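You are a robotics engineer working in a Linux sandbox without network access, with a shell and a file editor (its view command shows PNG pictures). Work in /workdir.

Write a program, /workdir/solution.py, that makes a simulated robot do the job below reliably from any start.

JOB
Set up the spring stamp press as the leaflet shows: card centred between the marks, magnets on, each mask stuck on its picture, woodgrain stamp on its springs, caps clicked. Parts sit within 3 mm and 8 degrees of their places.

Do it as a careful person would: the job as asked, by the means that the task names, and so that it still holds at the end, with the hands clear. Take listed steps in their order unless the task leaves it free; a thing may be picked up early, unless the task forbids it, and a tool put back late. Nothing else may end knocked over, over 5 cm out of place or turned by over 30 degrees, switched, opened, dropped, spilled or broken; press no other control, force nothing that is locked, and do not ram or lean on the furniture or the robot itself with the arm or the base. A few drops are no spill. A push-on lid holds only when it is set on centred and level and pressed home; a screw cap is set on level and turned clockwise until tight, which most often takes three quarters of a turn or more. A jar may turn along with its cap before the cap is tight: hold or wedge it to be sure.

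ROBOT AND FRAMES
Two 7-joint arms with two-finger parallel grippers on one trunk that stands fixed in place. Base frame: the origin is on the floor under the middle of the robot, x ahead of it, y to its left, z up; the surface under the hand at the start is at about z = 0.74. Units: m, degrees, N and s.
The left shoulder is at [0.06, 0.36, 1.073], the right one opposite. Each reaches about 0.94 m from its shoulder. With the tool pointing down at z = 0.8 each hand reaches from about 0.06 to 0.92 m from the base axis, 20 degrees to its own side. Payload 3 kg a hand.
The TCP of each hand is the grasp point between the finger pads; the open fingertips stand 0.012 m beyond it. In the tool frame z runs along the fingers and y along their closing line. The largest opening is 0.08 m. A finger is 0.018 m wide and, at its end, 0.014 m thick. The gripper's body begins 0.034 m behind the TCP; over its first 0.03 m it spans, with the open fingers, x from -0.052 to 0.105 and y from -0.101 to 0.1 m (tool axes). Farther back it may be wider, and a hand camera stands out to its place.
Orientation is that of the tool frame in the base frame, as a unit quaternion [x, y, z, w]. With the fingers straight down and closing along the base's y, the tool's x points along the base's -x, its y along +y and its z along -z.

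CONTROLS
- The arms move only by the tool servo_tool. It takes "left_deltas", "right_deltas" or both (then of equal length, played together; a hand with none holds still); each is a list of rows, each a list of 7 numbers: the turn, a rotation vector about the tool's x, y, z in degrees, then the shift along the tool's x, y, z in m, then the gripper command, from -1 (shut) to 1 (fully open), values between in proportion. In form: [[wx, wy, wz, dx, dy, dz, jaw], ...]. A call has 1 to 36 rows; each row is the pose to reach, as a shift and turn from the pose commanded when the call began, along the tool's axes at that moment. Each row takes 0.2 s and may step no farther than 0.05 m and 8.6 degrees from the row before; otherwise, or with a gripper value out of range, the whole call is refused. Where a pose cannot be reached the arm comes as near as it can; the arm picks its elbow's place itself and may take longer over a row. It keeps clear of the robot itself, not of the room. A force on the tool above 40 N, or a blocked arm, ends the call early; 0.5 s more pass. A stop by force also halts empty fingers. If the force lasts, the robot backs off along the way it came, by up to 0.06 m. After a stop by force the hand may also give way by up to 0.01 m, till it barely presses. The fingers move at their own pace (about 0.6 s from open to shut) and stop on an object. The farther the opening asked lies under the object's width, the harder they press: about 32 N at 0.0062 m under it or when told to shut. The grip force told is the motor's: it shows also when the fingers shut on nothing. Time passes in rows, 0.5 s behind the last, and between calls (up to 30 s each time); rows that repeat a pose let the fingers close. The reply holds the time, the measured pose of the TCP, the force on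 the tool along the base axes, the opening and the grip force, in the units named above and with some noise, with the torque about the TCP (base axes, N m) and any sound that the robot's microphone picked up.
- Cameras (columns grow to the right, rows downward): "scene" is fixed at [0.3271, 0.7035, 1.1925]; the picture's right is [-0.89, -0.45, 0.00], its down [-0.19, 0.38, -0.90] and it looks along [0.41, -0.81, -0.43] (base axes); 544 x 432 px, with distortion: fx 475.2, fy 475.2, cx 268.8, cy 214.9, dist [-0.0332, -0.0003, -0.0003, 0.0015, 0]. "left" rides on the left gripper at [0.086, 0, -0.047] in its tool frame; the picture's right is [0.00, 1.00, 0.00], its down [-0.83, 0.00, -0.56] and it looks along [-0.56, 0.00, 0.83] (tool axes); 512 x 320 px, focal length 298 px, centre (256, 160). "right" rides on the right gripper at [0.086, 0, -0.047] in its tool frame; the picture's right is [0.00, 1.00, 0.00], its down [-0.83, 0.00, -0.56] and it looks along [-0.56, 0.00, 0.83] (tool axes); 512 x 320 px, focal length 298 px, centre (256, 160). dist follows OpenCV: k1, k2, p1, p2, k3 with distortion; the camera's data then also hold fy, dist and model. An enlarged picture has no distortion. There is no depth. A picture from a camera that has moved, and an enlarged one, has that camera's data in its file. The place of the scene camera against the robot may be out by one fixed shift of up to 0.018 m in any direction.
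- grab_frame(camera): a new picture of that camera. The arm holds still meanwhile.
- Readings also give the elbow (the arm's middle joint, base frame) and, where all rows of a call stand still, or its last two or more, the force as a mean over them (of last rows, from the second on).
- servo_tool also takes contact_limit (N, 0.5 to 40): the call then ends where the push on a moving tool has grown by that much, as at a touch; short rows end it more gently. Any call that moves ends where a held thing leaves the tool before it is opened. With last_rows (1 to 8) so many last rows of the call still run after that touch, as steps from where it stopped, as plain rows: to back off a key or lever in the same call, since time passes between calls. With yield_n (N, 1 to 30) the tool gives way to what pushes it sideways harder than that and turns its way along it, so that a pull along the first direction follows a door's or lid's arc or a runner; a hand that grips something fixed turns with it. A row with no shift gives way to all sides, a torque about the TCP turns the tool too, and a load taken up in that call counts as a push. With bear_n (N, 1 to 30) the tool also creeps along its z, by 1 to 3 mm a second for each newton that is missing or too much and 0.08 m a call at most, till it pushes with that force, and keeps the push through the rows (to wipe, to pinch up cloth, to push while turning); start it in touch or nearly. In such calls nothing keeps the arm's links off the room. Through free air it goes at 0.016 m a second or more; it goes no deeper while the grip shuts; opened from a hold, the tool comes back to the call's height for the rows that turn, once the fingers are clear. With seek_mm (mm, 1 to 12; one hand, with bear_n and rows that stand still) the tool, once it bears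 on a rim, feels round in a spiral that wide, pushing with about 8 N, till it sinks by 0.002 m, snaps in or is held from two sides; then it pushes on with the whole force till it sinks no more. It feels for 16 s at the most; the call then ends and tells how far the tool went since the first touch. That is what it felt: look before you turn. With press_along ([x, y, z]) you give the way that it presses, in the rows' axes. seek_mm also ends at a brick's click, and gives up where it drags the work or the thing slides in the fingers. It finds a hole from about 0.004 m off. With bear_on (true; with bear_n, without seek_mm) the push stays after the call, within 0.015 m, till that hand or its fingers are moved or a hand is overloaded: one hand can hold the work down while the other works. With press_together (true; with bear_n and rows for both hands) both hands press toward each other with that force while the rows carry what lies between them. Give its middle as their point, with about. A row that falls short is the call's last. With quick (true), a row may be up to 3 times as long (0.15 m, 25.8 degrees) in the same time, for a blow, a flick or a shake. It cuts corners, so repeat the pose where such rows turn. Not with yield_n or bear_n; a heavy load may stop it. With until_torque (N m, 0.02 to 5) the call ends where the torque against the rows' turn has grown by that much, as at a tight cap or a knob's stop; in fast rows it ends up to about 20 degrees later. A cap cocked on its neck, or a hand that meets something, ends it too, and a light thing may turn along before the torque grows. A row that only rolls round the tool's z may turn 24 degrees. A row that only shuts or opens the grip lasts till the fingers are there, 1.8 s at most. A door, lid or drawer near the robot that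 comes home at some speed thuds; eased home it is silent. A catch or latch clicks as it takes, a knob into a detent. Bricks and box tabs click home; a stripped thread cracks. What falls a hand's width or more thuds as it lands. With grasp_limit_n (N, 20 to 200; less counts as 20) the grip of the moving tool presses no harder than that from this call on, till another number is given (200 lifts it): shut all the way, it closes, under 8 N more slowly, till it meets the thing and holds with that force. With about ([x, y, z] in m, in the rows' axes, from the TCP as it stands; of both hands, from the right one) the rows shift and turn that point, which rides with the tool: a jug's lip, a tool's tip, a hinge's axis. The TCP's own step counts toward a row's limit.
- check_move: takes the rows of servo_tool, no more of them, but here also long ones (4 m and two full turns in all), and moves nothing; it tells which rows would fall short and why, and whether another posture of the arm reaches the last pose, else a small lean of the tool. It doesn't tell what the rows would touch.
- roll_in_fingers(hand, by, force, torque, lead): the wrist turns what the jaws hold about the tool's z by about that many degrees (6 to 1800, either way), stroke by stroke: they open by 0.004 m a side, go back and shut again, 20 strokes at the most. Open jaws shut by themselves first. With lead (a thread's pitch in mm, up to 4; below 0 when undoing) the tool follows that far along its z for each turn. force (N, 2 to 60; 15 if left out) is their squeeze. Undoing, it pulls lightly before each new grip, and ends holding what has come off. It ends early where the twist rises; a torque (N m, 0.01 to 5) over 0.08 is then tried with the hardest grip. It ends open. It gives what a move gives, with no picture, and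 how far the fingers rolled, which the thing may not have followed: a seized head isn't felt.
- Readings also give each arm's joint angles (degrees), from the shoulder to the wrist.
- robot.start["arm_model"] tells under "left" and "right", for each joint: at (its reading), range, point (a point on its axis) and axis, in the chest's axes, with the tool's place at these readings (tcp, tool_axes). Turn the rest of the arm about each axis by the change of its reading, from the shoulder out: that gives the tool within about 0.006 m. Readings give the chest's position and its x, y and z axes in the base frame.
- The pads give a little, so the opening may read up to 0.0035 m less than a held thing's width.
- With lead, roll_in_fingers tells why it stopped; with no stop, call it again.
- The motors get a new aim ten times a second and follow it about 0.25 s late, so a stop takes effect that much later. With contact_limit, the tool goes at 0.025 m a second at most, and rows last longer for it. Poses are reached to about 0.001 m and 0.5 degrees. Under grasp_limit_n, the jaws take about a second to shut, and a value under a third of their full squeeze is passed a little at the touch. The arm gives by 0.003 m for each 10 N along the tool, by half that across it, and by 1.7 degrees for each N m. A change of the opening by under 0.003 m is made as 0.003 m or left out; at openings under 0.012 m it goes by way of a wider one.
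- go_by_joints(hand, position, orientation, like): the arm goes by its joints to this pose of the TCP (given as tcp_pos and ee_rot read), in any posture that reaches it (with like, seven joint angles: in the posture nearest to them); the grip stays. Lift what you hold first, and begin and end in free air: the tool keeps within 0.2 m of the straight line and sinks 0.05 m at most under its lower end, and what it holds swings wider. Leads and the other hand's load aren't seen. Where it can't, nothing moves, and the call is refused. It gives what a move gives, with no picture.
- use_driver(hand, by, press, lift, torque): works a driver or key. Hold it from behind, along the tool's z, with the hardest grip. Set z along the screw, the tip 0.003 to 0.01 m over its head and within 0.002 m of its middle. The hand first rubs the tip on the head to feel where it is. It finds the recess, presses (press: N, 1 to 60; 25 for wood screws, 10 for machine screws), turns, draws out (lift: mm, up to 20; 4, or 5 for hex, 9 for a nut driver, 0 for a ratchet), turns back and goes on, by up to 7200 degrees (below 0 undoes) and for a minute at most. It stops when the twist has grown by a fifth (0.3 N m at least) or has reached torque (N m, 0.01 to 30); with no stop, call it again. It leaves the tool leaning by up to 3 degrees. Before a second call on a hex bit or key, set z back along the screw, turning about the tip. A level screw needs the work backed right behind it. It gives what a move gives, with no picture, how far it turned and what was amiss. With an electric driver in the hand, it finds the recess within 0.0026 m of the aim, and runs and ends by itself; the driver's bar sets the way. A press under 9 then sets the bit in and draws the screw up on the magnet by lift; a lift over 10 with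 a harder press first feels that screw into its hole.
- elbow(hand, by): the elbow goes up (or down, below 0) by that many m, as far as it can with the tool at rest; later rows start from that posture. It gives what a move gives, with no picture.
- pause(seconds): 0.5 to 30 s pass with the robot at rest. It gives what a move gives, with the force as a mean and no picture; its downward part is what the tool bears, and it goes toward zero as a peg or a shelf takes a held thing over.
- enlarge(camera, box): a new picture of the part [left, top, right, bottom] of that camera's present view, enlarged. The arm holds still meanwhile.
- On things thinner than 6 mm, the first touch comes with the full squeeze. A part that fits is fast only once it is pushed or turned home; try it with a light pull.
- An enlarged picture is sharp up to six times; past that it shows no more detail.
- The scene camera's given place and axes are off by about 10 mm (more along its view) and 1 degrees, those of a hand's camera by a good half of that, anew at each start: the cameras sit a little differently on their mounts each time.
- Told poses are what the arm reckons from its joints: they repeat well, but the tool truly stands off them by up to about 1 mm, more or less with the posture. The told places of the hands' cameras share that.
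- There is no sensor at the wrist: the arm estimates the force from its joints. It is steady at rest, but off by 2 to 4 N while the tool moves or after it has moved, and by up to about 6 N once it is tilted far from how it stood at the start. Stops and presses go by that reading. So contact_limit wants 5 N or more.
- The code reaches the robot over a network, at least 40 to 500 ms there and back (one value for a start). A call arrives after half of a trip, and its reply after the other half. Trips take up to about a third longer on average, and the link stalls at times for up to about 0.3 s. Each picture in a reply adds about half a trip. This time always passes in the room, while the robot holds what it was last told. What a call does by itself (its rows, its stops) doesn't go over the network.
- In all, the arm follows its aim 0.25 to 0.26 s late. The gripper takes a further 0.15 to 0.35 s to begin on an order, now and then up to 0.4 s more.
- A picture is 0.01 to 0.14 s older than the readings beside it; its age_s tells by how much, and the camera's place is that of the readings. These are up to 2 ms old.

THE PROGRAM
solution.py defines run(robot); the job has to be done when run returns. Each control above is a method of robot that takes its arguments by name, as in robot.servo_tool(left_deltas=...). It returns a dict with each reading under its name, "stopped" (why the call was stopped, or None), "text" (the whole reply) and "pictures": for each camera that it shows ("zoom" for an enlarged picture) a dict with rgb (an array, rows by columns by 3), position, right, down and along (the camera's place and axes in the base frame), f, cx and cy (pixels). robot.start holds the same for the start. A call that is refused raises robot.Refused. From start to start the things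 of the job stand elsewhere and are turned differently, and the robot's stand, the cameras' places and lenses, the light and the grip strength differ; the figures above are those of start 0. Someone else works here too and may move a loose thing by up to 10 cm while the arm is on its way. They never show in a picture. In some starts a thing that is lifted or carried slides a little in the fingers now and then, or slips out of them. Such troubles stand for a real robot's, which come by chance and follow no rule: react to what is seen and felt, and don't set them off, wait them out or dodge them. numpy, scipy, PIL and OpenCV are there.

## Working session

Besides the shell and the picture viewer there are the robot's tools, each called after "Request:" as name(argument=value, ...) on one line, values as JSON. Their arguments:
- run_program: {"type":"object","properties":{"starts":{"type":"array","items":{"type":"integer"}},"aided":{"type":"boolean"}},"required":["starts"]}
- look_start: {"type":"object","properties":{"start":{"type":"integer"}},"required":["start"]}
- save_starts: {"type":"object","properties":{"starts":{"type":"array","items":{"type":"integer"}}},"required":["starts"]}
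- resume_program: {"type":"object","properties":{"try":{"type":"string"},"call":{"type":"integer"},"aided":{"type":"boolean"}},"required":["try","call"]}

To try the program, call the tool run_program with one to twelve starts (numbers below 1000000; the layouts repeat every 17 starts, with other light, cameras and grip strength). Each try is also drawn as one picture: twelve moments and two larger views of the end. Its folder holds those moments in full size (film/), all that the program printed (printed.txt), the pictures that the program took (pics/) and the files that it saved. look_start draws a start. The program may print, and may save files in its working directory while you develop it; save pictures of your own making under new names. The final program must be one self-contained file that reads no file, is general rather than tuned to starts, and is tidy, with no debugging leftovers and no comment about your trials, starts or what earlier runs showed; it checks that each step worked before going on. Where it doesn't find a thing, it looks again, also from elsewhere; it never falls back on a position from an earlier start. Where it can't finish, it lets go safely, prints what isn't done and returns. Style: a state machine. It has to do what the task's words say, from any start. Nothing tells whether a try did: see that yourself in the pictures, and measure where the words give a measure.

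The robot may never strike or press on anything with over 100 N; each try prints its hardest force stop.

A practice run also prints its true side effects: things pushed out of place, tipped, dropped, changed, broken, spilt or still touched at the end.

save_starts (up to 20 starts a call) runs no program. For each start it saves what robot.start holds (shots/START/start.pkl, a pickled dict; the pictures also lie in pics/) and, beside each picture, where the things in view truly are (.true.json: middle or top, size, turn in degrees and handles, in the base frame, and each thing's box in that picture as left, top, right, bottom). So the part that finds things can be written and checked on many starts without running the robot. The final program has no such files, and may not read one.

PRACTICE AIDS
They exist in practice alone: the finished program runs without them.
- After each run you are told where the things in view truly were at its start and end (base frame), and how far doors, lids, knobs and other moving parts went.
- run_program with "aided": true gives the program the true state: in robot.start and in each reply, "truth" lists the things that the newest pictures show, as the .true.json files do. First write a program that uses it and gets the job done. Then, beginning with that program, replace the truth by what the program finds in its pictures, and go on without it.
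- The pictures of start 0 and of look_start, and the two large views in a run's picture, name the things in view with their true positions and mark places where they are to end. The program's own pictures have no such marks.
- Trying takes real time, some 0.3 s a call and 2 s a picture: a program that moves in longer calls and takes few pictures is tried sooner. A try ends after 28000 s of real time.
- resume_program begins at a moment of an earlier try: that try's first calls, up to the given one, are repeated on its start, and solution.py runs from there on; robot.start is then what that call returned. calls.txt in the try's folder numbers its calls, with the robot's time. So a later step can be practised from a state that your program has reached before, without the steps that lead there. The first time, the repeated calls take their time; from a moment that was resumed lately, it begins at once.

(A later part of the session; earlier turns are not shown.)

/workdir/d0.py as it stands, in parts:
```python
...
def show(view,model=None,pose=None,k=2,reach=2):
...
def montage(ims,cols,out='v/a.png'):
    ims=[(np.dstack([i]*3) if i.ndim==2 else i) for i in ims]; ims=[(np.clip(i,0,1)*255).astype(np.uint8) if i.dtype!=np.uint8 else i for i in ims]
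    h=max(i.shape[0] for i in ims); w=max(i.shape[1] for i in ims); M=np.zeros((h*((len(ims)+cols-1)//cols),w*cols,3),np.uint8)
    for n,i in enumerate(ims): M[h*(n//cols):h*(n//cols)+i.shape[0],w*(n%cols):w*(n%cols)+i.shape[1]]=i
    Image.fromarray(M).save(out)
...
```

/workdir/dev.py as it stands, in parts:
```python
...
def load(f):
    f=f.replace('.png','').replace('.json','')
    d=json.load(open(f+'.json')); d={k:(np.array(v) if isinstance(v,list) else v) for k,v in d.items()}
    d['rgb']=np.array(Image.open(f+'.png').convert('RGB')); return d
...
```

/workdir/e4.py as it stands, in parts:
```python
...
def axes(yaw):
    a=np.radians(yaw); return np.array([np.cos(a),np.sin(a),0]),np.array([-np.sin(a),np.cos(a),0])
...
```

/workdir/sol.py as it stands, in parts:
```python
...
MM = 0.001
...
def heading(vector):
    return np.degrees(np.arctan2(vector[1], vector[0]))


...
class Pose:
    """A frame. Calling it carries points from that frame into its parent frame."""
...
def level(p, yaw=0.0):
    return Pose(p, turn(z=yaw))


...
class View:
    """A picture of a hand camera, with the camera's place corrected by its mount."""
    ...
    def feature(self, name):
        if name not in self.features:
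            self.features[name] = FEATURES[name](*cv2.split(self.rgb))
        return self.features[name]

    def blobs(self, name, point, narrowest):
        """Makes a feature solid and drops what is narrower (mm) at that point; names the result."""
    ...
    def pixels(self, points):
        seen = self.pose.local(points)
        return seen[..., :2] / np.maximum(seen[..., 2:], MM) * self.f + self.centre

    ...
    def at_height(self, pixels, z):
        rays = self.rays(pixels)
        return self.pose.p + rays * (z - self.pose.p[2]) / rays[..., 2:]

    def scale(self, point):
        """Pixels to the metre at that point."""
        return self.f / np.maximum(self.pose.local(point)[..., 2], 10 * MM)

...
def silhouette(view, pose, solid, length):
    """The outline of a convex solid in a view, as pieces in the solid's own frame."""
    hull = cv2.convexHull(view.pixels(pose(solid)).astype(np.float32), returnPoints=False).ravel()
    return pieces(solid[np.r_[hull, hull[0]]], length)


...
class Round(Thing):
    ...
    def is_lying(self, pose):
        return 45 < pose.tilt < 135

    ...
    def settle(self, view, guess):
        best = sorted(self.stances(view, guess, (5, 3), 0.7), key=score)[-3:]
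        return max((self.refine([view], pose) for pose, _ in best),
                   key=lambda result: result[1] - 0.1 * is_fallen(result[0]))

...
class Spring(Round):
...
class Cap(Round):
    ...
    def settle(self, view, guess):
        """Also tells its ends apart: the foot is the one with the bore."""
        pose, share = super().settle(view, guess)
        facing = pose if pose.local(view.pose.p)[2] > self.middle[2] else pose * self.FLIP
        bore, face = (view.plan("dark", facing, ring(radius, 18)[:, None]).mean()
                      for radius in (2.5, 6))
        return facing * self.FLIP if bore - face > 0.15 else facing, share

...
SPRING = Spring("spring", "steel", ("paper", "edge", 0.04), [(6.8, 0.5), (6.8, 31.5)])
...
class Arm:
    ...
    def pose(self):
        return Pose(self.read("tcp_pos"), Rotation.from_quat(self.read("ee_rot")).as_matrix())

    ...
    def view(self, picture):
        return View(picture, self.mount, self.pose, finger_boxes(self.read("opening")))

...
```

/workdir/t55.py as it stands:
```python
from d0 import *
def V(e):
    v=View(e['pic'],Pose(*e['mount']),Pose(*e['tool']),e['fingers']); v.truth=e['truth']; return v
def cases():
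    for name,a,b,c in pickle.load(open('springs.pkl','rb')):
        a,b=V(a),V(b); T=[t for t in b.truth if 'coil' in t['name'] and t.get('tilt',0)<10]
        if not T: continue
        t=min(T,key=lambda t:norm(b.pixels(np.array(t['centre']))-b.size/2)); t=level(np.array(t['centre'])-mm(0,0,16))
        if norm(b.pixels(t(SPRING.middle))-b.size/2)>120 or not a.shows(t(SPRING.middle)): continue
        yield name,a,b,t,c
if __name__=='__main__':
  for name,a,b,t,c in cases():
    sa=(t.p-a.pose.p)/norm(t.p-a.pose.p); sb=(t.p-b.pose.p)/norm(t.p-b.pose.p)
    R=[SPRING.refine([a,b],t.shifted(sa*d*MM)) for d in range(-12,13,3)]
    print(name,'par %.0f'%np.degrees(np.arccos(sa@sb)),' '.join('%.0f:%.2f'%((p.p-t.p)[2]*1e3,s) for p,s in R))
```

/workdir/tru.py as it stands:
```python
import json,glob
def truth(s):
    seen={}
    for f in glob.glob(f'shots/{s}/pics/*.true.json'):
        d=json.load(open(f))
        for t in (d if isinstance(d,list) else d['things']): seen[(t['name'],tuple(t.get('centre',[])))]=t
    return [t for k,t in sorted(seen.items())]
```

```bash
cd /workdir && cat src/60_arm.py src/10_head.py src/20_geometry.py
```

```text
# ---------------------------------------------------------------- the arms

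DOWN = turn(y=180)
OPEN = 80 * MM
RULED_OUT = 100             # the cost from which a pose is not used
FINGERTIP = 12.5 * MM
LONGEST_STRETCH = 0.711     # from shoulder to wrist, a little short of a straight arm
BODY = mm(((-22, -101, -60), (22, 101, -33)), ((-33, -101, -110), (33, 101, -60)),
          ((-55, -20, -100), (0, 20, -44)), ((-45, -45, -260), (45, 45, -110)),
          ((0, -8, -90), (92, 8, -60)))
CAMERA_CASE = mm((-8, -14, -33), (20, 14, -5))      # from the lens, along the tool's axes
SIDE_ROOM = 0.56            # from the middle of the kit; there may be a wall beyond
SPIN = (-103.0, 193.0)      # the wrist's roll, toward the robot's middle, short of its stops


def hand_axes(yaw, tilt=0.0, roll=0.0):
    """Tool axes; at yaw 0 the camera is on the robot's side, and tilt lowers the camera."""
    return turn(z=yaw) @ turn(y=-tilt) @ turn(x=roll) @ DOWN


def finger_boxes(opening):
    """The fingers as boxes in the tool frame, each given by its lowest and highest corner."""
    gap = opening / 2 / MM
    return np.array([np.sort(mm((-half, side * gap, top), (half, side * (gap + thick), end)), 0)
                     for side in (-1, 1) for half, thick, top, end
                     in ((9, 14, -6, 12.5), (10, 19, -18, -6), (11, 27, -33, -18))])


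def box_gaps(boxes, points):
    """How near the points come to each box."""
    outside = np.maximum(boxes[:, :1] - points, points - boxes[:, 1:]).clip(0)
    return np.sqrt((outside ** 2).sum(2).min(1, initial=1.0))


def lowest(pose, boxes, up=UP):
    """The height of the lowest corner of boxes that are given in that frame."""
    return pose.p @ up + (boxes * (up @ pose.axes)).min(1).sum(1).min()


class Arm:
    """One arm with its gripper and camera."""

    def __init__(self, robot, side, bench):
        self.robot, self.side, self.bench = robot, side, bench
        self.load = None    # the thing in the fingers and its pose in the tool frame
        self.width = 0.0    # how wide it is between them
        start = robot.start
        self.reading = start
        self.aim, self.jaw = self.pose, OPEN
        self.inward = -1 if side == "left" else 1
        self.shoulder = (np.array(start["chest position"])
                         + np.array(start["arm_model"][side]["point"][0]) @ start["chest axes"])
        self.home = Pose(self.shoulder + (0.36, 0, -0.04), hand_axes(0))
        self.mount = Pose()
        self.platen = None  # the platen's height as this arm reckons it, once calibrated
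        self.drift = np.zeros(3)    # how far off, in the tool frame, it tends to set masks down
        self.heard = []
        self.told_camera = self.pose.inverse() * View(start["pictures"][side], Pose()).told

    @property
    def pose(self):
        return Pose(self.read("tcp_pos"), Rotation.from_quat(self.read("ee_rot")).as_matrix())

    @property
    def camera(self):
        """The camera's pose in the tool frame."""
        return self.told_camera * self.mount

    def read(self, name):
        return self.reading[f"{self.side}_{name}"]

    # -- what it can reach

    def azimuth(self, point):
        return heading(point - self.shoulder)

    def stretch(self, pose):
        flange, along = pose((0, 0, -0.207)), pose.axes[:, 2]
        back = self.shoulder - flange
        across = back - (back @ along) * along
        return norm(back - 0.088 * across / norm(across))

    def split(self, pose):
        """A pose's lean (a rotation vector) and its yaw, counted as the wrist would take it."""
        upright = pose.axes @ DOWN.T
        axis = np.cross(UP, upright[:, 2])
        lean = axis * Pose(axes=upright).tilt / max(norm(axis), 1e-9)
        middle = self.azimuth(pose.p) + self.inward * np.mean(SPIN)
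        return lean, middle + wrap(heading((turn(*-lean) @ upright)[:, 0]) - middle)

    def spin(self, pose):
        return self.inward * (self.split(pose)[1] - self.azimuth(pose.p))

    def strain(self, pose):
        """How hard the arm finds a pose: 0 is easy, infinite is beyond it."""
        stretch, spin = self.stretch(pose), self.spin(pose)
        if stretch > LONGEST_STRETCH or not SPIN[0] <= spin <= SPIN[1]:
            return np.inf
        return 2 * ramp(stretch, 0.685, LONGEST_STRETCH) ** 2 + (spin / 180) ** 2

    def between(self, start, end, step=40 * MM, angle=8.0):
        """Poses on a straight way to `end` that turn the wrist the way round that it can go."""
        (lean0, yaw0), (lean1, yaw1) = self.split(start), self.split(end)
        turning = norm(lean1 - lean0) + abs(yaw1 - yaw0)
        count = int(np.ceil(max(norm(end.p - start.p) / step, turning / angle, 1)))
        return [Pose(start.p + (end.p - start.p) * s,
                     turn(*lean0 + (lean1 - lean0) * s) @ hand_axes(yaw0 + (yaw1 - yaw0) * s))
                for s in np.linspace(0, 1, count + 1)[1:]]

    # -- what it would hit

    def room(self, pose, points, opening):
        """The gaps between the parts of the hand in that pose and their surroundings."""
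        body = np.r_[BODY, [self.camera.p + CAMERA_CASE]]
        near = pose.local(points[apart(points, pose.p) < 0.22])
        inward = np.array([0, self.inward, 0])
        return np.r_[box_gaps(np.r_[body, finger_boxes(opening)], near),
                     lowest(pose, body) - self.bench.table - 24 * MM,
                     lowest(pose, body, inward) - self.inward * self.bench.middle[1] + SIDE_ROOM]

    def risk(self, pose, points, opening, lifts=(0, 20, 45)):
        """What speaks against coming down to a pose: 0 is nothing, infinite rules it out."""
        strain = self.strain(pose)
        if strain == np.inf:
            return strain
        gaps = np.min([self.room(pose.shifted(UP * lift * MM), points, opening)
                       for lift in lifts], 0)
        too_close = (gaps < (1 if self.load else 3) * MM).sum()
        return strain + 3 * (ramp(gaps, 16 * MM, 0) ** 2).sum() + RULED_OUT * too_close

    def best(self, options, points, opening, lifts=(0, 20, 45)):
        """Of (pose, cost) pairs, the one with the least cost and risk together, and that sum."""
        chosen, least = None, RULED_OUT
        for pose, cost in sorted(options, key=lambda option: option[1] + self.strain(option[0])):
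            if cost + self.strain(pose) >= least:
                break
            cost += self.risk(pose, points, opening, lifts)
            if cost < least:
                chosen, least = pose, cost
        return chosen, least

    def headroom(self, pose, points):
        """The smallest gap around the hand and its load on their way through a pose."""
        if self.stretch(pose) > LONGEST_STRETCH + 3 * MM:
            return -1.0
        floor = self.bench.table + 26 * MM
        gaps = [*self.room(pose, points, self.read("opening")),
                lowest(pose, finger_boxes(self.read("opening"))) - floor]
        if self.load:
            bounds, held = self.load[0].bounds[None], pose * self.load[1]
            gaps += [*box_gaps(bounds, held.local(points)), lowest(held, bounds) - floor]
        return min(gaps)

    # -- moving

    def reckoned_aim(self):
        """The pose that the motors aim at; the joints stick a little to either side of it."""
        off = self.aim.inverse() * self.pose
        if norm(off.p) > 1.5 * MM or norm(turn_of(off.axes)) > 1.2:
            return self.pose
        return self.aim * Pose(off.p / 3, turn(*turn_of(off.axes) / 3))

    def play(self, poses, jaws=None, **options):
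        """Goes through poses, one to a row, and tells why it stopped, or None."""
        base = self.reckoned_aim()
        rows = list(zip(poses, jaws or [self.jaw] * len(poses)))
        while rows:
            deltas = []
            while rows and len(deltas) < 24:
                change = base.inverse() * rows[0][0]
                if deltas and norm(turn_of(change.axes)) > 160:
                    break
                last, self.jaw = rows.pop(0)
                deltas.append([*map(float, turn_of(change.axes)), *map(float, change.p),
                               float(np.clip(2 * self.jaw / OPEN - 1, -1, 1))])
            self.reading = self.robot.servo_tool(**{f"{self.side}_deltas": deltas}, **options)
            self.heard += [self.reading["heard"]] if self.reading.get("heard") else []
            if self.reading["stopped"]:
                self.aim = self.pose
                if "left the tool" in self.reading["stopped"]:
                    self.lose_load()
                return self.reading["stopped"]
            self.aim = base = last
        return None

    def way(self, *goals, step=40 * MM):
        poses = [goals[0]]
        for goal in goals[1:]:
            poses += self.between(poses[-1], goal, step)
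        return poses[1:]

    def tuck_elbow(self):
        """Raises the elbow, and so brings it in, if it has swung out toward a wall."""
        toward_wrist = self.pose((0, 0, -0.207)) - self.shoulder
        outward = self.inward * np.cross(toward_wrist, UP)
        if (self.read("elbow") - self.shoulder) @ outward > 25 * MM * norm(outward):
            with contextlib.suppress(self.robot.Refused):
                self.reading = self.robot.elbow(hand=self.side, by=0.1)

    def go(self, *goals, exact=False):
        """Moves through free air by way of the goals."""
        if self.inward * (self.bench.middle[1] - goals[-1].p[1]) > 0.22:
            self.tuck_elbow()
        step = (25 if self.load else 40) * MM
        stopped = self.play(self.way(self.pose, *goals, goals[-1], step=step))
        if not stopped and norm(self.pose.p - goals[-1].p) > (0.7 if exact else 3) * MM:
            stopped = self.play(self.way(self.pose, goals[-1], step=step))
        if stopped:
            raise Trouble(f"the {self.side} arm was stopped: {stopped}")
        if norm(self.pose.p - goals[-1].p) > (4 if exact else 60) * MM:
            raise Trouble(f"the {self.side} arm fell short")

    def travel(self, goal, exact=False):
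        """Goes to a pose by the lowest way that keeps the hand and its load clear."""
        points, routes = self.bench.obstacles(), []
        for drawn_in, height in itertools.product((0, 0.25, 0.45), (60, 75, 90, 110, 135, 170, 220)):
            route = [pose.shifted(UP * max(0, self.bench.table + height * MM - pose.p[2]))
                     for pose in (self.pose, goal)]
            if drawn_in:
                route[1:1] = [pose.shifted((self.shoulder - pose.p) * (drawn_in, drawn_in, 0))
                              for pose in route]
            gap = min(self.headroom(pose, points) for pose in self.way(*route, step=15 * MM))
            routes.append((route, gap))
            if gap > 14 * MM:
                break
        self.go(*ranked(routes, -np.inf)[0], goal, exact=exact)

    def feel(self, *goals, limit=7, step=1.5 * MM):
        """Creeps by way of the goals or to the first touch, and tells how far short it ended."""
        self.play(self.way(self.pose, *goals, step=step), contact_limit=limit)
        return norm(self.pose.p - goals[-1].p)

    def ease(self, goal):
        """Goes to a pose on a way that should be free, and tells whether it was."""
        return any(self.feel(goal, step=3 * MM) < 1.5 * MM for _ in range(2))

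    def note_bump(self):
        reach = self.read("opening") / 2 + 7 * MM
        tips = self.pose([(0, side * reach, FINGERTIP) for side in (-1, 1)])
        self.bench.bumps = np.r_[self.bench.bumps, tips]

    def refresh(self):
        self.reading = self.robot.pause(seconds=0.5)

    def rise(self, height=45 * MM):
        self.go(self.pose.shifted(UP * height))

    def set_jaw(self, opening, **options):
        self.play([self.pose], [opening], **options)
        return self.read("opening")

    def is_loaded(self):
        """Whether the jaws are shut on their load; a thin one does not hold them apart."""
        return self.load is not None and (self.width < 3 * MM or self.read("opening") > 0.6 * MM)

    def has_load(self):
        return self.is_loaded() and -3.5 * MM < self.read("opening") - self.width < 2 * MM

    def take(self, thing, pose, grip, squeeze):
        self.load, self.width = (thing, self.pose.inverse() * pose), grip.width
        self.set_jaw(0, grasp_limit_n=squeeze)
        self.bench.forget(pose.p)
        if not self.has_load():
            self.bench.expect(thing, pose)
            self.let_go(grip.wide)
            raise Trouble(f"the fingers did not shut on the {thing.name}")
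        if isinstance(thing, Mask) and apart(pose.p, self.bench.press.p) > 0.12:
            self.bench.vacated[self.side].append(pose.p)

    def lose_load(self):
        """Takes note that the load must have fallen to the table below."""
        if self.load:
            thing, held = self.load
            self.bench.expect(thing, level((*self.pose(held.p)[:2], self.bench.table)))
        self.load = None

    def let_go(self, opening, lift=45 * MM):
        self.load = None
        self.set_jaw(opening)
        self.rise(lift)

    # -- looking

    def aimed(self, target, distance, axes):
        """The tool pose, with these axes, in which the camera looks at a target."""
        return Pose(target - axes @ self.camera((0, 0, distance)), axes)

    def vantage(self, target, distance, yaws=(0, -30, 30, 60), tilts=(-15, -5, 5, 15, 25)):
        """A clear pose for looking down on a target as steeply as may be, or None."""
        options = [(self.aimed(target, distance,
                               hand_axes(self.azimuth(target) + self.inward * yaw, tilt)),
                    ((tilt + 20) / 25) ** 2 + rank / 4)
                   for rank, yaw in enumerate(yaws) for tilt in tilts]
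        points = self.bench.obstacles()
        if self.load:
            options = [option for option in options if self.headroom(option[0], points) > 10 * MM]
        return self.best(options, points, self.read("opening"), (-15, 0))[0]

    def visit(self, target, distance, **choice):
        """Points the camera at a target from above, and tells whether the hand could get there."""
        pose = self.vantage(target, distance, **choice)
        if pose:
            self.travel(pose)
        return bool(pose)

    def look(self, target, distance, **choice):
        return self.snap() if self.visit(target, distance, **choice) else None

    def view(self, picture):
        return View(picture, self.mount, self.pose, finger_boxes(self.read("opening")))

    def snap(self):
        return self.view(self.robot.grab_frame(camera=self.side)["pictures"][self.side])

    def zoom(self, point, width):
        """An enlarged picture whose height takes in `width` round a point."""
        view = self.view(self.robot.start["pictures"][self.side])
        view.pose = self.pose * self.camera
        share = np.clip(width * view.scale(point) / view.size[1], 1 / 6, 1)
        half = view.size * share / 2
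        middle = np.clip(view.pixels(point), half, view.size - half)
        frame = [*map(float, middle - half), *map(float, middle + half)]
        return self.view(self.robot.enlarge(camera=self.side, box=frame)["pictures"]["zoom"])
"""Sets up the spring stamp press as its leaflet shows.

Lengths are in metres and angles in degrees; the shapes of things are written in millimetres.
The frame of the press lies in the middle of its platen, x to the right, y to the far post.
"""
import contextlib
import itertools

import cv2
import numpy as np
from numpy.linalg import norm
from scipy import ndimage
from scipy.optimize import least_squares
from scipy.sparse.csgraph import connected_components
from scipy.spatial import cKDTree
from scipy.spatial.transform import Rotation

MM = 0.001
UP = np.array([0.0, 0.0, 1.0])


class Trouble(Exception):
    """A step did not work."""
# ---------------------------------------------------------------- geometry

def turn(x=0.0, y=0.0, z=0.0):
    return Rotation.from_rotvec([x, y, z], degrees=True).as_matrix()


def turn_of(matrix):
    return Rotation.from_matrix(matrix).as_rotvec(degrees=True)


def wrap(angle):
    return (angle + 180.0) % 360.0 - 180.0


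def heading(vector):
    return np.degrees(np.arctan2(vector[1], vector[0]))


def mm(*values):
    return np.array(values, float) * MM


class Pose:
    """A frame. Calling it carries points from that frame into its parent frame."""

    def __init__(self, p=(0.0, 0.0, 0.0), axes=None):
        self.p = np.array(p, float)
        self.axes = np.eye(3) if axes is None else axes

    def __call__(self, points):
        return np.asarray(points) @ self.axes.T + self.p

    def __mul__(self, other):
        return Pose(self(other.p), self.axes @ other.axes)

    def local(self, points):
        return (np.asarray(points) - self.p) @ self.axes

    def inverse(self):
        return Pose(-self.p @ self.axes, self.axes.T)

    def shifted(self, shift):
        return Pose(self.p + shift, self.axes)

    def nudged(self, step):
        """Shifted along (mm) and turned about (degrees) its own axes."""
        return self * Pose(np.asarray(step[:3]) * MM, turn(*step[3:]))

    @property
    def yaw(self):
        return heading(self.axes[:, 0])

    @property
    def tilt(self):
        return np.degrees(np.arccos(np.clip(self.axes[2, 2], -1, 1)))


def level(p, yaw=0.0):
    return Pose(p, turn(z=yaw))


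def is_fallen(pose):
    return pose.tilt > 45


def box(xs, ys, zs):
    return mm(*itertools.product(xs, ys, zs))


def ring(radius, z, centre=(0.0, 0.0), count=24):
    angle = np.linspace(0, 2 * np.pi, count + 1)
    return np.c_[centre[0] + radius * np.cos(angle), centre[1] + radius * np.sin(angle),
                 np.full(count + 1, z)] * MM


def lathe(*profile):
    """The corners of a round solid, from the (radius, height) pairs of its profile."""
    return np.concatenate([ring(radius, z)[:-1] for radius, z in profile])


def pieces(chain, length):
    """Cuts a chain of points into short straight pieces, each a pair of points."""
    cut = [np.linspace(a, b, max(1, round(norm(b - a) / length)) + 1)
           for a, b in zip(chain[:-1], chain[1:])]
    return np.concatenate([np.stack([points[:-1], points[1:]], 1) for points in cut])


def rectangle(half_x, half_y, z=0.0, centre=(0.0, 0.0)):
    """Its corners as a closed chain, clockwise from above."""
    signs = np.array([(1, 1), (1, -1), (-1, -1), (-1, 1), (1, 1)])
    return np.c_[centre + signs * (half_x, half_y), np.full(5, z)] * MM


def wall(chain, height):
    """Points all over the upright wall, so many millimetres high, below a chain."""
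    rim = pieces(chain, 4 * MM)[:, 0]
    return np.concatenate([rim - UP * depth * MM for depth in np.arange(0, height, 4)])


def apart(a, b):
    """The distance between two points, or rows of points, as seen from above."""
    return norm(np.subtract(a, b)[..., :2], axis=-1)
```

```bash
cd /workdir && cat d0.py && cat x/calm2.py x/mix.py x/drop.py x/g.py && time python3 t55.py | head -50
```

```text
from sol import *
import sol,pickle,time,json,glob
from PIL import Image
from dev import load
from tru import truth
np.set_printoptions(precision=4,suppress=True,linewidth=200)
def show(view,model=None,pose=None,k=2,reach=2):
    im=cv2.resize((view.rgb*255).astype(np.uint8),None,fx=k,fy=k,interpolation=cv2.INTER_CUBIC)
    for m,p in ([(model,pose)] if callable(model) else model or []):
        if p is None: continue
        for part in m(view,p):
            t=Trace(view,p,reach*MM,*part)
            for e in view.pixels(p(part[0])):
                e=np.clip((e+.5)*k-.5,-5000,5000); cv2.line(im,tuple(np.round(e[0]*16).astype(int)),tuple(np.round(e[1]*16).astype(int)),(255,0,255),1,cv2.LINE_AA,4)
            for q in t.found: cv2.circle(im,tuple(np.round(((q+.5)*k-.5)*16).astype(int)),16,(0,255,0),-1,cv2.LINE_AA,4)
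    return im
def montage(ims,cols,out='v/a.png'):
    ims=[(np.dstack([i]*3) if i.ndim==2 else i) for i in ims]; ims=[(np.clip(i,0,1)*255).astype(np.uint8) if i.dtype!=np.uint8 else i for i in ims]
    h=max(i.shape[0] for i in ims); w=max(i.shape[1] for i in ims); M=np.zeros((h*((len(ims)+cols-1)//cols),w*cols,3),np.uint8)
    for n,i in enumerate(ims): M[h*(n//cols):h*(n//cols)+i.shape[0],w*(n%cols):w*(n%cols)+i.shape[1]]=i
    Image.fromarray(M).save(out)
def fmt(p): return 'None' if p is None else '(%.1f %.1f %.1f | %.1f t%.1f)'%(*(p.p*1e3),p.yaw,p.tilt)
def data(run):
    D=pickle.load(open(run+'/data.pkl','rb'))
    for h in ('left','right'):
        D[h]={k:Pose(*v) for k,v in D[h].items()}
    return D
def views(D,tag,side=None):
    return [View(e['pic'],D[e['side']]['mount']) for e in D['log'] if e['tag'].startswith(tag) and side in (None,e['side'])]
def runs(): return sorted(set(f[:-9] for f in glob.glob('runs/009*/data.pkl')+glob.glob('runs/010*/data.pkl')),key=lambda r:int(r.split('start')[1]))
def logged(run):
    import glob as G
    D=pickle.load(open(G.glob('runs/%s*'%run)[0]+'/data.pkl','rb')); out=[]
    for e in D['log']:
        if 'mount' not in e: continue
        v=View(e['pic'],Pose(*e['mount']),Pose(*e['tool']),e['fingers']); v.tag=e['tag']; v.truth=e['truth']; v.side=e['side']
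        v.press=e['press'] and Pose(*e['press']); v.load=e['load'] and Pose(*e['load']); out.append(v)
    return out
def tagged(V,t): return [v for v in V if v.tag.startswith(t)]
class _U(pickle.Unpickler):
    def persistent_load(s,i):
        return None if i[0]=='robot' else getattr(sol,i[1]) if i[0]=='class' else {t.name:t for t in (CARD,BAR,MAGNET,SPRING,CAP,*MASKS)}[i[1]]
def states(run,name=''):
    for f in sorted(glob.glob('runs/%s/st/*%s'%(run,name)),key=lambda f:int(f.split('/')[-1].split('_')[0])):
        J=Job.__new__(Job); J.__dict__.update(_U(open(f,'rb')).load()[0]); J.file=f.split('/')[-1]; yield J
# dev only: logs the cost of each pat; pats again while the simulator is slow
_std=MaskStep.pat
def _tab(self,arm):
    top, options = self.target(arm.bench) * Pose(mm(0, 0, 16.4)), []
    for yaw, tilt in [*itertools.product(range(0, 360, 30), [0]), *itertools.product((0, 180), self.TILTS)]:
        tool = top * Pose(axes=hand_axes(yaw, tilt)) * Pose(mm(9 * np.sign(tilt), 3, 0) + (0, 0, FINGERTIP)).inverse()
        options.append((tool, abs(tilt) / 10 + abs(arm.spin(tool) - arm.spin(arm.pose)) / 90))
    tool, _ = arm.best(options, arm.bench.obstacles(), 0)
    if tool is None: return
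    arm.jaw = 0
    arm.go(tool.shifted(UP * 10 * MM), tool.shifted(UP * 3 * MM))
    for depth, lean in zip((2.4, 2, 1.6, 1.2, 0.8), itertools.cycle((0, 1.5, -1.5))):
        leaning = top * Pose(axes=turn(y=lean)) * top.inverse() * tool
        arm.play([leaning.shifted(UP * z * MM) for z in (3, 0, *[-depth] * 5, 3)])
    arm.rise(12 * MM)
def _pat(self,arm):
    robot=arm.robot; out=open('taps.txt','a'); play=Arm.play; costs=[]
    def timed(a,poses,*k,**o):
        r=play(a,poses,*k,**o); costs.append('%s%.0f'%('' if len(poses) in(8,9) and not o else '.',robot.real/max(robot.took,.1))); costs.append('t%.0f'%(180-a.pose.tilt)) if o else 0; return r
    Arm.play=timed
    try:
        for name,f in (('sheet',_std),('tab',_tab),('sheet',_std),('tab',_tab)):
            costs.clear(); f(self,arm); arm.refresh(); c=robot.real/max(robot.took,.1)
            print(self.name[:5],name,*costs,'=> %.0f'%c,file=out,flush=True)
            if c<6: break
    finally: Arm.play=play
MaskStep.pat=_pat
# dev only: some starts skip the masks and drop things
MODES=[(475.2, ['spring', 'cap']), (478.2, ['spring', 'cap']), (510.8, ['stamp bar', 'cap']), (485.9, ['spring', 'stamp bar'])]
_run=run; _leaflet=leaflet; DROPS=[]
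def run(robot):
    global leaflet
    for f,drops in MODES:
        if abs(robot.start['pictures']['scene']['f']-f)<1e-3:
            DROPS[:]=drops; leaflet=lambda:[s for s in _leaflet() if not isinstance(s,MaskStep)]
    _run(robot)
# forced drops, once for each kind in DROPS
DROPS=globals().get('DROPS',['magnet','spring','cap']); _carry=Step.carry
def _dropping(s,arm):
    if s.thing.name in DROPS and not getattr(s,'layover',None):
        DROPS.remove(s.thing.name); rng=np.random.default_rng(); b=arm.bench; k=rng.uniform(.15,.8)
        p=arm.pose.p*(1-k)+s.target(b).p*k; p[2]=b.table+rng.uniform(.085,.11)
        arm.travel(Pose(p,hand_axes(arm.azimuth(p)+rng.uniform(-30,30),rng.choice([20,28]) if isinstance(s.thing,Round) else 5)))
        d=turn(z=rng.uniform(0,360))@mm(12,0,0); arm.load=None; arm.play([arm.pose.shifted(d*i) for i in range(1,5)],[0,.05,.05,.05])
        open('log.txt','a').write(''); raise Trouble('DROP at %s'%p.round(3))
    return _carry(s,arm)
Step.carry=_dropping
GUARD=2700
039_start0 par 26 9:0.55 3:0.54 3:0.55 -1:0.79 -1:0.78 -1:0.79 -1:0.79 -8:0.61 -8:0.61
039_start0 par 22 -1:0.86 -1:0.84 -1:0.84 -1:0.84 -1:0.84 -1:0.84 -1:0.84 -1:0.86 -9:0.56
039_start5 par 28 12:0.33 5:0.60 0:0.82 0:0.82 0:0.82 0:0.82 -7:0.62 -7:0.62 -8:0.62
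039_start5 par 11 -0:0.85 -0:0.86 -0:0.86 -0:0.86 -0:0.86 -0:0.86 -0:0.86 -13:0.56 -13:0.56
039_start9 par 28 5:0.59 5:0.59 5:0.60 -0:0.89 -0:0.89 -0:0.89 -0:0.85 -7:0.51 -10:0.50
039_start9 par 26 1:0.64 -1:0.95 -1:0.95 -1:0.95 -1:0.95 -1:0.95 -5:0.49 -6:0.46 -8:0.44
041_start2 par 29 3:0.68 3:0.68 -1:0.94 -1:0.94 -1:0.94 -1:0.94 -1:0.96 -7:0.47 -13:0.45
041_start2 par 35 12:0.37 -1:0.81 -1:0.80 -1:0.81 -1:0.80 -1:0.81 -1:0.81 -9:0.54 -9:0.50
041_start3 par 46 12:0.38 8:0.42 -1:0.88 -1:0.89 -1:0.89 -1:0.89 -1:0.89 -8:0.44 -11:0.40
041_start3 par 32 1:0.65 1:0.59 1:0.66 -1:0.95 -1:0.95 -1:0.95 -1:0.95 -1:0.96 -8:0.53
041_start3 par 12 4:0.61 0:0.78 -0:0.90 -0:0.90 -0:0.90 -0:0.90 -0:0.90 -0:0.90 -0:0.90
041_start8 par 21 7:0.54 2:0.70 -3:0.84 -3:0.84 -3:0.84 -3:0.81 -3:0.81 -3:0.84 -10:0.55
041_start8 par 43 4:0.44 4:0.41 3:0.60 3:0.61 -1:0.90 -1:0.90 -1:0.90 -8:0.42 -10:0.36
041_start8 par 33 7:0.56 7:0.57 2:0.69 -1:0.88 -1:0.88 -1:0.89 -1:0.88 -9:0.55 -9:0.53
041_start8 par 4 -0:0.82 -0:0.82 -0:0.84 -0:0.82 -0:0.82 -0:0.82 -0:0.82 -0:0.82 -0:0.82
041_start8 par 22 8:0.53 4:0.64 -0:0.66 -0:0.66 -1:0.66 -1:0.66 -1:0.66 -1:0.66 -10:0.35
044_start4 par 6 -1:0.84 -1:0.81 -1:0.81 -1:0.81 -1:0.81 -1:0.84 -1:0.81 -1:0.81 -1:0.81
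044_start4 par 9 -8:0.70 -5:0.55 -5:0.56 -5:0.54 -5:0.57 -5:0.54 -5:0.55 -16:0.59 -15:0.59
044_start4 par 34 2:0.47 3:0.61 -1:0.93 -1:0.93 -1:0.93 -1:0.93 -1:0.93 -8:0.60 -10:0.46
044_start6 par 21 -1:0.90 -1:0.90 -1:0.90 -1:0.90 -1:0.90 -1:0.90 -1:0.90 -1:0.90 -1:0.89
044_start6 par 19 -2:0.76 -2:0.85 -2:0.93 -2:0.93 -2:0.93 -2:0.93 -2:0.93 -2:0.93 -2:0.93
045_start12 par 32 9:0.53 9:0.52 1:0.65 1:0.65 -3:0.82 -3:0.81 -3:0.81 -3:0.85 -12:0.47
045_start12 par 11 11:0.44 -1:0.68 -1:0.82 -1:0.82 -1:0.82 -1:0.82 -1:0.82 -1:0.82 -1:0.84
045_start15 par 35 14:0.39 4:0.70 4:0.70 -0:0.90 -0:0.90 -0:0.90 -0:0.90 -9:0.50 -10:0.50
045_start15 par 14 1:0.56 -0:0.89 -0:0.89 -0:0.89 -0:0.89 -0:0.89 -0:0.89 -0:0.89 -0:0.89
045_start2 par 24 -0:0.80 -0:0.80 -0:0.80 -0:0.80 -0:0.80 -0:0.80 -0:0.80 -0:0.80 -11:0.40
045_start2 par 13 4:0.69 -0:0.96 -0:0.97 -0:0.99 -0:0.99 -0:0.99 -5:0.69 -5:0.70 -14:0.60
045_start7 par 35 5:0.55 5:0.56 0:0.81 0:0.81 0:0.81 0:0.81 -6:0.53 -7:0.51 -13:0.44
045_start7 par 14 1:0.60 0:0.86 0:0.85 0:0.86 0:0.88 0:0.88 0:0.86 -11:0.56 -11:0.56
046_start0 par 18 5:0.68 4:0.66 1:0.93 1:0.93 1:0.93 1:0.93 1:0.90 -4:0.78 -11:0.62
046_start0 par 29 9:0.60 4:0.60 4:0.60 0:0.89 0:0.90 0:0.90 0:0.90 -6:0.56 -6:0.57
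046_start10 par 14 3:0.68 3:0.68 -0:0.99 -0:0.99 -0:0.99 -0:0.99 -6:0.76 -6:0.80 -6:0.80
046_start10 par 41 11:0.32 4:0.44 4:0.54 -0:0.95 -0:0.95 -0:0.95 -0:0.96 -0:0.95 -9:0.44
046_start2 par 25 7:0.57 7:0.57 -1:0.81 -1:0.81 -1:0.81 -1:0.80 -1:0.80 -1:0.81 -9:0.44
046_start2 par 37 3:0.65 3:0.66 3:0.66 -1:0.96 -1:0.96 -1:0.97 -1:0.97 -8:0.45 -11:0.35
046_start20 par 45 11:0.35 6:0.44 2:0.61 -2:0.94 -2:0.94 -2:0.94 -2:0.94 -7:0.45 -13:0.46
046_start20 par 8 8:0.44 -3:0.72 -3:0.70 -3:0.70 -3:0.70 -3:0.70 -3:0.70 -3:0.71 -3:0.74
046_start28 par 28 8:0.38 8:0.39 -2:0.90 -2:0.90 -2:0.90 -2:0.90 -2:0.90 -2:0.88 -10:0.39
046_start28 par 11 1:0.86 1:0.86 1:0.86 1:0.86 1:0.86 1:0.86 1:0.86 1:0.86 1:0.86
046_start29 par 22 2:0.64 4:0.68 5:0.70 -1:0.84 -1:0.84 -1:0.85 -1:0.85 -11:0.65 -11:0.65
046_start29 par 36 10:0.42 -1:0.95 -1:0.94 -1:0.95 -1:0.95 -1:0.95 -3:0.60 -4:0.50 -11:0.51
046_start30 par 44 9:0.38 9:0.36 3:0.65 3:0.65 -1:0.91 -1:0.91 -1:0.93 -1:0.93 -10:0.50
046_start30 par 12 -1:0.81 -1:0.82 -1:0.85 -1:0.85 -1:0.85 -1:0.84 -1:0.85 -1:0.86 -1:0.86
046_start32 par 20 6:0.54 2:0.82 -0:0.89 -0:0.89 -0:0.89 -0:0.89 -0:0.89 -7:0.55 -7:0.59
046_start32 par 10 5:0.47 5:0.49 -5:0.61 -5:0.57 -5:0.59 0:0.86 0:0.89 -13:0.53 -13:0.54
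046_start32 par 22 0:0.84 0:0.90 0:0.90 0:0.90 0:0.90 0:0.90 0:0.90 0:0.90 -8:0.57
046_start7 par 33 5:0.57 5:0.56 1:0.85 1:0.85 1:0.85 1:0.85 -6:0.55 -10:0.46 -14:0.41
046_start7 par 29 4:0.60 3:0.59 0:0.86 0:0.86 0:0.86 0:0.88 -7:0.55 -7:0.53 -13:0.41
real	0m16.820s
user	0m15.182s
sys	0m0.266s
```

```bash
cd /workdir && cat > t57.py <<'EOF'
from d0 import *
C=pickle.load(open('lying.pkl','rb'))
print(C[0][2])
def V(e): return View(e['pic'],Pose(*e['mount']),Pose(*e['tool']),e['fingers'])
ims=[]
def model(self,view,pose):
    rim=silhouette(view,pose,self.solid,4*MM)
    if self.is_lying(pose): return [(rim,view.blobs('steel',pose.p,NW),'edge',0.1)]
    return [(rim,*self.edges)]
import sys
NW=float(sys.argv[1])
if NW: Spring.model=model
for k,(run,e,t) in enumerate(C):
    v=V(e); c=np.array(t['centre'])
    if v.f<400: continue
    rng=np.random.default_rng(k)
    g=level(v.at_height(v.pixels(c+rng.normal(0,.002,3)),.744+.016)-SPRING.middle)
    g=level(v.at_height(v.pixels(c+rng.normal(0,.002,3)),c[2]-.0068+.016)-SPRING.middle)
    p,s=SPRING.settle(v,g)
    print(k,run,e['tag'][:10],c,t.get('tilt'),t.get('turn'),'sc%.1f'%(v.scale(c)*MM),'%.2f'%s,((p(SPRING.middle)-c)*1e3).round(1),'tilt %.0f head %.0f'%(p.tilt,heading(p.axes[:,2])))
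    im=show(v,SPRING.model,p,1); q=v.pixels(c); r=int(v.scale(c)*.03)
    crop=lambda a:cv2.resize(cv2.getRectSubPix(a,(2*r,2*r),tuple(map(float,q))),(170,170),interpolation=cv2.INTER_AREA)
    ims.append(np.vstack([crop(im),np.dstack([crop((v.feature(v.blobs('steel',c,NW or 6))*255).astype(np.uint8))]*3)]))
montage(ims[:27],9)
EOF
python3 t57.py 0; python3 t57.py 9
```

```text
{'name': 'coil spring', 'centre': [0.579, -0.191, 0.751], 'size': [0.014, 0.014, 0.032], 'yaw': 166.0, 'tilt': 104, 'foot_top_z': [0.739, 0.762]}
1 046_start29 find:far s [ 0.579 -0.191  0.751] 104 None sc4.4 0.60 [-0.8 -4.1  8.4] tilt 0 head 0
2 046_start29 pick:far s [ 0.579 -0.191  0.751] 104 None sc4.3 0.47 [-11.2  -1.6   0.2] tilt 90 head -173
5 046_start29 find:near  [ 0.579 -0.191  0.751] 104 None sc4.4 0.40 [6.  5.5 0.2] tilt 90 head 4
6 046_start29 stand_up:n [ 0.579 -0.191  0.751] 104 None sc4.5 0.68 [-0.3  2.3  0.2] tilt 90 head -91
7 046_start29 stand_up:n [ 0.579 -0.191  0.751] 104 None sc4.7 0.47 [-2.9 -6.4  0.2] tilt 90 head 69
10 046_start29 find:near  [ 0.429 -0.029  0.747] 90 None sc4.3 0.30 [ 2.2 -5.3 -0.2] tilt 0 head 0
13 046_start0 find:far s [0.731 0.034 0.747] 90 None sc4.3 0.60 [-0.9 -1.5  0.2] tilt 90 head 46
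17 046_start0 find:near  [0.731 0.034 0.747] 90 None sc4.3 0.47 [-1.6 -1.3  0.2] tilt 90 head 44
19 046_start0 find:near  [0.731 0.034 0.747] 90 None sc4.3 0.50 [-5.   0.3  1.5] tilt 0 head 0
21 046_start0 find:near  [0.731 0.034 0.747] 90 None sc4.3 0.57 [-0.4 -1.2  0.2] tilt 90 head -133
23 046_start0 find:near  [0.731 0.034 0.747] 90 None sc4.3 0.45 [-2.  -0.9  0.2] tilt 90 head 47
25 046_start0 find:near  [0.731 0.034 0.747] 90 None sc4.3 0.60 [-1.9 -1.3  0.2] tilt 90 head 45
27 046_start0 find:near  [0.731 0.034 0.747] 90 None sc4.3 0.55 [-1.9  0.3  0.2] tilt 90 head -143
29 046_start0 find:near  [0.731 0.034 0.747] 90 None sc4.3 0.57 [-1.  -1.6  0.2] tilt 90 head 46
31 046_start0 find:near  [0.731 0.034 0.747] 90 None sc4.3 0.62 [-0.8 -0.9  0.2] tilt 90 head 46
33 046_start0 find:near  [0.731 0.034 0.747] 90 None sc4.4 0.47 [-2.2  0.3  0.2] tilt 90 head -146
34 046_start0 find:near  [0.731 0.034 0.747] 90 None sc4.3 0.40 [-1.3 -0.5  0.2] tilt 90 head -143
37 046_start0 find:near  [0.731 0.034 0.747] 90 None sc4.3 0.47 [-0.8 -0.6  0.2] tilt 90 head -129
39 046_start0 find:near  [0.731 0.034 0.747] 90 None sc4.3 0.47 [-1.5 -5.9  0.2] tilt 90 head 89
41 046_start0 find:near  [0.731 0.034 0.747] 90 None sc4.3 0.53 [-1.9 -0.4  0.2] tilt 90 head 38
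44 046_start0 find:near  [0.731 0.034 0.747] 90 None sc4.3 0.65 [-0.4 -1.2  0.2] tilt 90 head -138
45 046_start0 find:near  [0.731 0.034 0.747] 90 None sc4.3 0.61 [ 28.8  14.6 -23.8] tilt 0 head 0
47 046_start0 find:near  [0.731 0.034 0.747] 90 None sc4.3 0.50 [-0.4 -1.5  0.2] tilt 90 head -134
49 046_start0 find:near  [0.731 0.034 0.747] 90 None sc4.3 0.50 [-1.4 -0.9  0.2] tilt 90 head -132
51 046_start0 find:near  [0.731 0.034 0.747] 90 None sc4.3 0.55 [-0.9 -1.9  0.2] tilt 90 head 51
58 046_start2/ find:near  [ 0.718 -0.108  0.747] 90 None sc4.3 0.50 [ 0.  -1.7  0.2] tilt 90 head -179
60 046_start2/ find:near  [ 0.718 -0.108  0.747] 90 None sc4.3 0.62 [-6.3 -2.6  0.2] tilt 90 head -174
62 046_start2/ find:near  [ 0.718 -0.108  0.747] 90 None sc4.3 0.47 [-0.9  0.7  0.2] tilt 90 head -90
64 046_start2/ find:near  [ 0.718 -0.108  0.747] 90 None sc4.4 0.62 [-0.6 -0.6  0.2] tilt 90 head 1
65 046_start2/ find:near  [ 0.718 -0.108  0.747] 90 None sc4.3 0.68 [-0.1 -0.6  0.2] tilt 90 head -179
67 046_start2/ find:near  [ 0.718 -0.108  0.747] 90 None sc4.3 0.65 [-0.5 -1.   0.2] tilt 90 head 3
68 046_start2/ stand_up:n [ 0.718 -0.108  0.747] 90 None sc4.5 0.53 [-3.9  0.2  2.5] tilt 0 head 0
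69 046_start2/ stand_up:n [ 0.718 -0.108  0.747] 90 None sc4.5 0.45 [0.9 1.4 0.2] tilt 90 head -179
71 046_start2/ find:near  [ 0.475 -0.047  0.747] 90 None sc4.3 0.40 [0.1 2.8 3. ] tilt 0 head 0
73 046_start2/ find:near  [ 0.475 -0.047  0.747] 90 None sc4.3 0.42 [ 0.  -1.   0.2] tilt 90 head 51
75 046_start2/ find:near  [ 0.475 -0.047  0.747] 90 None sc4.3 0.40 [ 0.3 -4.3 31.6] tilt 0 head 0
78 046_start2/ find:near  [ 0.475 -0.047  0.747] 90 None sc4.3 0.45 [-1.6  1.3  0.2] tilt 90 head 38
80 046_start2/ find:near  [ 0.475 -0.047  0.747] 90 None sc4.3 0.47 [ 0.  -1.1  0.2] tilt 90 head 27
82 046_start2/ find:near  [ 0.475 -0.047  0.747] 90 None sc4.3 0.28 [-1.5 -0.8 22.9] tilt 0 head 0
85 046_start10 find:near  [ 0.844 -0.124  0.747] 90 None sc4.3 0.60 [-0.8  1.   0.2] tilt 90 head -175
87 046_start10 find:near  [ 0.844 -0.124  0.747] 90 None sc4.3 0.53 [-1.1  0.5  0.2] tilt 90 head -175
89 046_start10 find:near  [ 0.844 -0.124  0.747] 90 None sc4.2 0.55 [-1.8 -2.6  0.2] tilt 90 head 0
91 046_start10 find:near  [ 0.844 -0.124  0.747] 90 None sc4.3 0.35 [-7.1  3.4  3.2] tilt 0 head 0
93 046_start10 find:near  [ 0.844 -0.124  0.747] 90 None sc4.1 0.52 [-2.1 -0.9  0.2] tilt 90 head 7
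94 046_start10 find:near  [ 0.844 -0.124  0.747] 90 None sc4.3 0.65 [-2.  -1.   0.2] tilt 90 head 8
95 046_start10 stand_up:n [ 0.844 -0.124  0.747] 90 None sc4.5 0.62 [ 4.9  1.7 -2.4] tilt 0 head 0
96 046_start10 pick:near  [ 0.844 -0.124  0.747] 90 None sc4.3 0.57 [-1.4  0.1  0.2] tilt 90 head 7
98 046_start10 find:near  [ 0.843 -0.123  0.747] 90 None sc4.4 0.55 [-1.4  1.5  0.2] tilt 90 head 7
99 046_start10 find:near  [ 0.843 -0.123  0.747] 90 None sc4.3 0.60 [-0.9 -1.1  0.2] tilt 90 head 15
101 046_start10 find:near  [ 0.843 -0.123  0.747] 90 None sc4.3 0.62 [-0.9 -0.4  0.2] tilt 90 head -170
103 046_start10 find:near  [ 0.843 -0.123  0.747] 90 None sc4.3 0.60 [-0.5  0.2  0.2] tilt 90 head -171
105 046_start10 find:near  [ 0.843 -0.123  0.747] 90 None sc4.2 0.53 [-1.9  1.1  0.2] tilt 90 head 7
{'name': 'coil spring', 'centre': [0.579, -0.191, 0.751], 'size': [0.014, 0.014, 0.032], 'yaw': 166.0, 'tilt': 104, 'foot_top_z': [0.739, 0.762]}
1 046_start29 find:far s [ 0.579 -0.191  0.751] 104 None sc4.4 0.60 [-0.8 -4.1  8.4] tilt 0 head 0
2 046_start29 pick:far s [ 0.579 -0.191  0.751] 104 None sc4.3 0.50 [0.1 2.8 0.2] tilt 90 head 77
5 046_start29 find:near  [ 0.579 -0.191  0.751] 104 None sc4.4 0.50 [0.6 1.5 0.2] tilt 90 head -103
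6 046_start29 stand_up:n [ 0.579 -0.191  0.751] 104 None sc4.5 0.72 [-4.5  1.6  0.2] tilt 90 head 89
7 046_start29 stand_up:n [ 0.579 -0.191  0.751] 104 None sc4.7 0.53 [-1.5  1.6  0.2] tilt 90 head 87
10 046_start29 find:near  [ 0.429 -0.029  0.747] 90 None sc4.3 0.30 [ 2.2 -5.3 -0.2] tilt 0 head 0
13 046_start0 find:far s [0.731 0.034 0.747] 90 None sc4.3 0.33 [-1.6 -1.3 16.4] tilt 0 head 0
17 046_start0 find:near  [0.731 0.034 0.747] 90 None sc4.3 0.50 [-1.8 -0.1  0.2] tilt 90 head -143
19 046_start0 find:near  [0.731 0.034 0.747] 90 None sc4.3 0.50 [-5.   0.3  1.5] tilt 0 head 0
21 046_start0 find:near  [0.731 0.034 0.747] 90 None sc4.3 0.53 [-2.1 -0.3  0.2] tilt 90 head 38
23 046_start0 find:near  [0.731 0.034 0.747] 90 None sc4.3 0.53 [-2.4 -0.5  0.2] tilt 90 head -142
25 046_start0 find:near  [0.731 0.034 0.747] 90 None sc4.3 0.55 [-1.7 -0.2  0.2] tilt 90 head -146
27 046_start0 find:near  [0.731 0.034 0.747] 90 None sc4.3 0.45 [-2.3  0.   0.2] tilt 90 head -147
29 046_start0 find:near  [0.731 0.034 0.747] 90 None sc4.3 0.42 [-2.9 -0.5  7.1] tilt 0 head 0
31 046_start0 find:near  [0.731 0.034 0.747] 90 None sc4.3 0.57 [-0.2 -0.2  0.2] tilt 90 head -136
33 046_start0 find:near  [0.731 0.034 0.747] 90 None sc4.4 0.47 [-1.2  0.1  0.2] tilt 90 head 35
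34 046_start0 find:near  [0.731 0.034 0.747] 90 None sc4.3 0.42 [-1.4  0.3  0.2] tilt 90 head -146
37 046_start0 find:near  [0.731 0.034 0.747] 90 None sc4.3 0.42 [-0.9  0.8 16.5] tilt 0 head 0
39 046_start0 find:near  [0.731 0.034 0.747] 90 None sc4.3 0.42 [-1.4 -0.6  0.2] tilt 90 head -137
41 046_start0 find:near  [0.731 0.034 0.747] 90 None sc4.3 0.42 [-3.2 -6.8 11.3] tilt 0 head 0
44 046_start0 find:near  [0.731 0.034 0.747] 90 None sc4.3 0.40 [0.7 6.7 0.2] tilt 90 head 74
45 046_start0 find:near  [0.731 0.034 0.747] 90 None sc4.3 0.55 [1.2 0.8 0.2] tilt 90 head 43
47 046_start0 find:near  [0.731 0.034 0.747] 90 None sc4.3 0.42 [-0.4  1.1  0.2] tilt 90 head 48
49 046_start0 find:near  [0.731 0.034 0.747] 90 None sc4.3 0.38 [-3.5  1.7  0.2] tilt 90 head 23
51 046_start0 find:near  [0.731 0.034 0.747] 90 None sc4.3 0.30 [-3.7 -1.6  0.2] tilt 90 head 42
58 046_start2/ find:near  [ 0.718 -0.108  0.747] 90 None sc4.3 0.35 [-0.5 -0.9  0.2] tilt 90 head 12
60 046_start2/ find:near  [ 0.718 -0.108  0.747] 90 None sc4.3 0.42 [ 0.7 -1.7  0.2] tilt 90 head -179
62 046_start2/ find:near  [ 0.718 -0.108  0.747] 90 None sc4.3 0.40 [ 0.4 -0.4  0.2] tilt 90 head 175
64 046_start2/ find:near  [ 0.718 -0.108  0.747] 90 None sc4.4 0.55 [ 0.5 -0.7  0.2] tilt 90 head -180
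65 046_start2/ find:near  [ 0.718 -0.108  0.747] 90 None sc4.3 0.55 [ 0.2 -0.7  0.2] tilt 90 head 180
67 046_start2/ find:near  [ 0.718 -0.108  0.747] 90 None sc4.3 0.38 [-13.1  12.2  20.9] tilt 0 head 0
68 046_start2/ stand_up:n [ 0.718 -0.108  0.747] 90 None sc4.5 0.70 [-1.  -0.1  0.2] tilt 90 head -178
69 046_start2/ stand_up:n [ 0.718 -0.108  0.747] 90 None sc4.5 0.63 [-0.2 -1.1  0.2] tilt 90 head -176
71 046_start2/ find:near  [ 0.475 -0.047  0.747] 90 None sc4.3 0.40 [0.1 2.8 3. ] tilt 0 head 0
73 046_start2/ find:near  [ 0.475 -0.047  0.747] 90 None sc4.3 0.25 [0.2 1.2 0.2] tilt 90 head 48
75 046_start2/ find:near  [ 0.475 -0.047  0.747] 90 None sc4.3 0.40 [ 0.3 -4.3 31.6] tilt 0 head 0
78 046_start2/ find:near  [ 0.475 -0.047  0.747] 90 None sc4.3 0.23 [-2.   6.5 -1.2] tilt 0 head 0
80 046_start2/ find:near  [ 0.475 -0.047  0.747] 90 None sc4.3 0.30 [-10.7  -3.  -14.6] tilt 0 head 0
82 046_start2/ find:near  [ 0.475 -0.047  0.747] 90 None sc4.3 0.28 [-1.5 -0.8 22.9] tilt 0 head 0
85 046_start10 find:near  [ 0.844 -0.124  0.747] 90 None sc4.3 0.47 [-2.1  0.1  0.2] tilt 90 head -170
87 046_start10 find:near  [ 0.844 -0.124  0.747] 90 None sc4.3 0.55 [0.1 0.6 0.2] tilt 90 head -172
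89 046_start10 find:near  [ 0.844 -0.124  0.747] 90 None sc4.2 0.57 [-1.1 -0.3  0.2] tilt 90 head 7
91 046_start10 find:near  [ 0.844 -0.124  0.747] 90 None sc4.3 0.60 [-1.   0.3  0.2] tilt 90 head -174
93 046_start10 find:near  [ 0.844 -0.124  0.747] 90 None sc4.1 0.65 [-2.6 -0.6  0.2] tilt 90 head 9
94 046_start10 find:near  [ 0.844 -0.124  0.747] 90 None sc4.3 0.65 [-2.6 -0.4  0.2] tilt 90 head 11
95 046_start10 stand_up:n [ 0.844 -0.124  0.747] 90 None sc4.5 0.55 [2.6 1.4 0.2] tilt 90 head 8
96 046_start10 pick:near  [ 0.844 -0.124  0.747] 90 None sc4.3 0.57 [-2.   0.7  0.2] tilt 90 head -174
98 046_start10 find:near  [ 0.843 -0.123  0.747] 90 None sc4.4 0.38 [1.7 5.2 0.2] tilt 90 head 150
99 046_start10 find:near  [ 0.843 -0.123  0.747] 90 None sc4.3 0.40 [0.2 0.9 0.2] tilt 90 head -165
101 046_start10 find:near  [ 0.843 -0.123  0.747] 90 None sc4.3 0.57 [-1.7  0.   0.2] tilt 90 head -170
103 046_start10 find:near  [ 0.843 -0.123  0.747] 90 None sc4.3 0.47 [-1.7  0.2  0.2] tilt 90 head 11
105 046_start10 find:near  [ 0.843 -0.123  0.747] 90 None sc4.2 0.45 [-2.2  0.3  0.2] tilt 90 head 6
```

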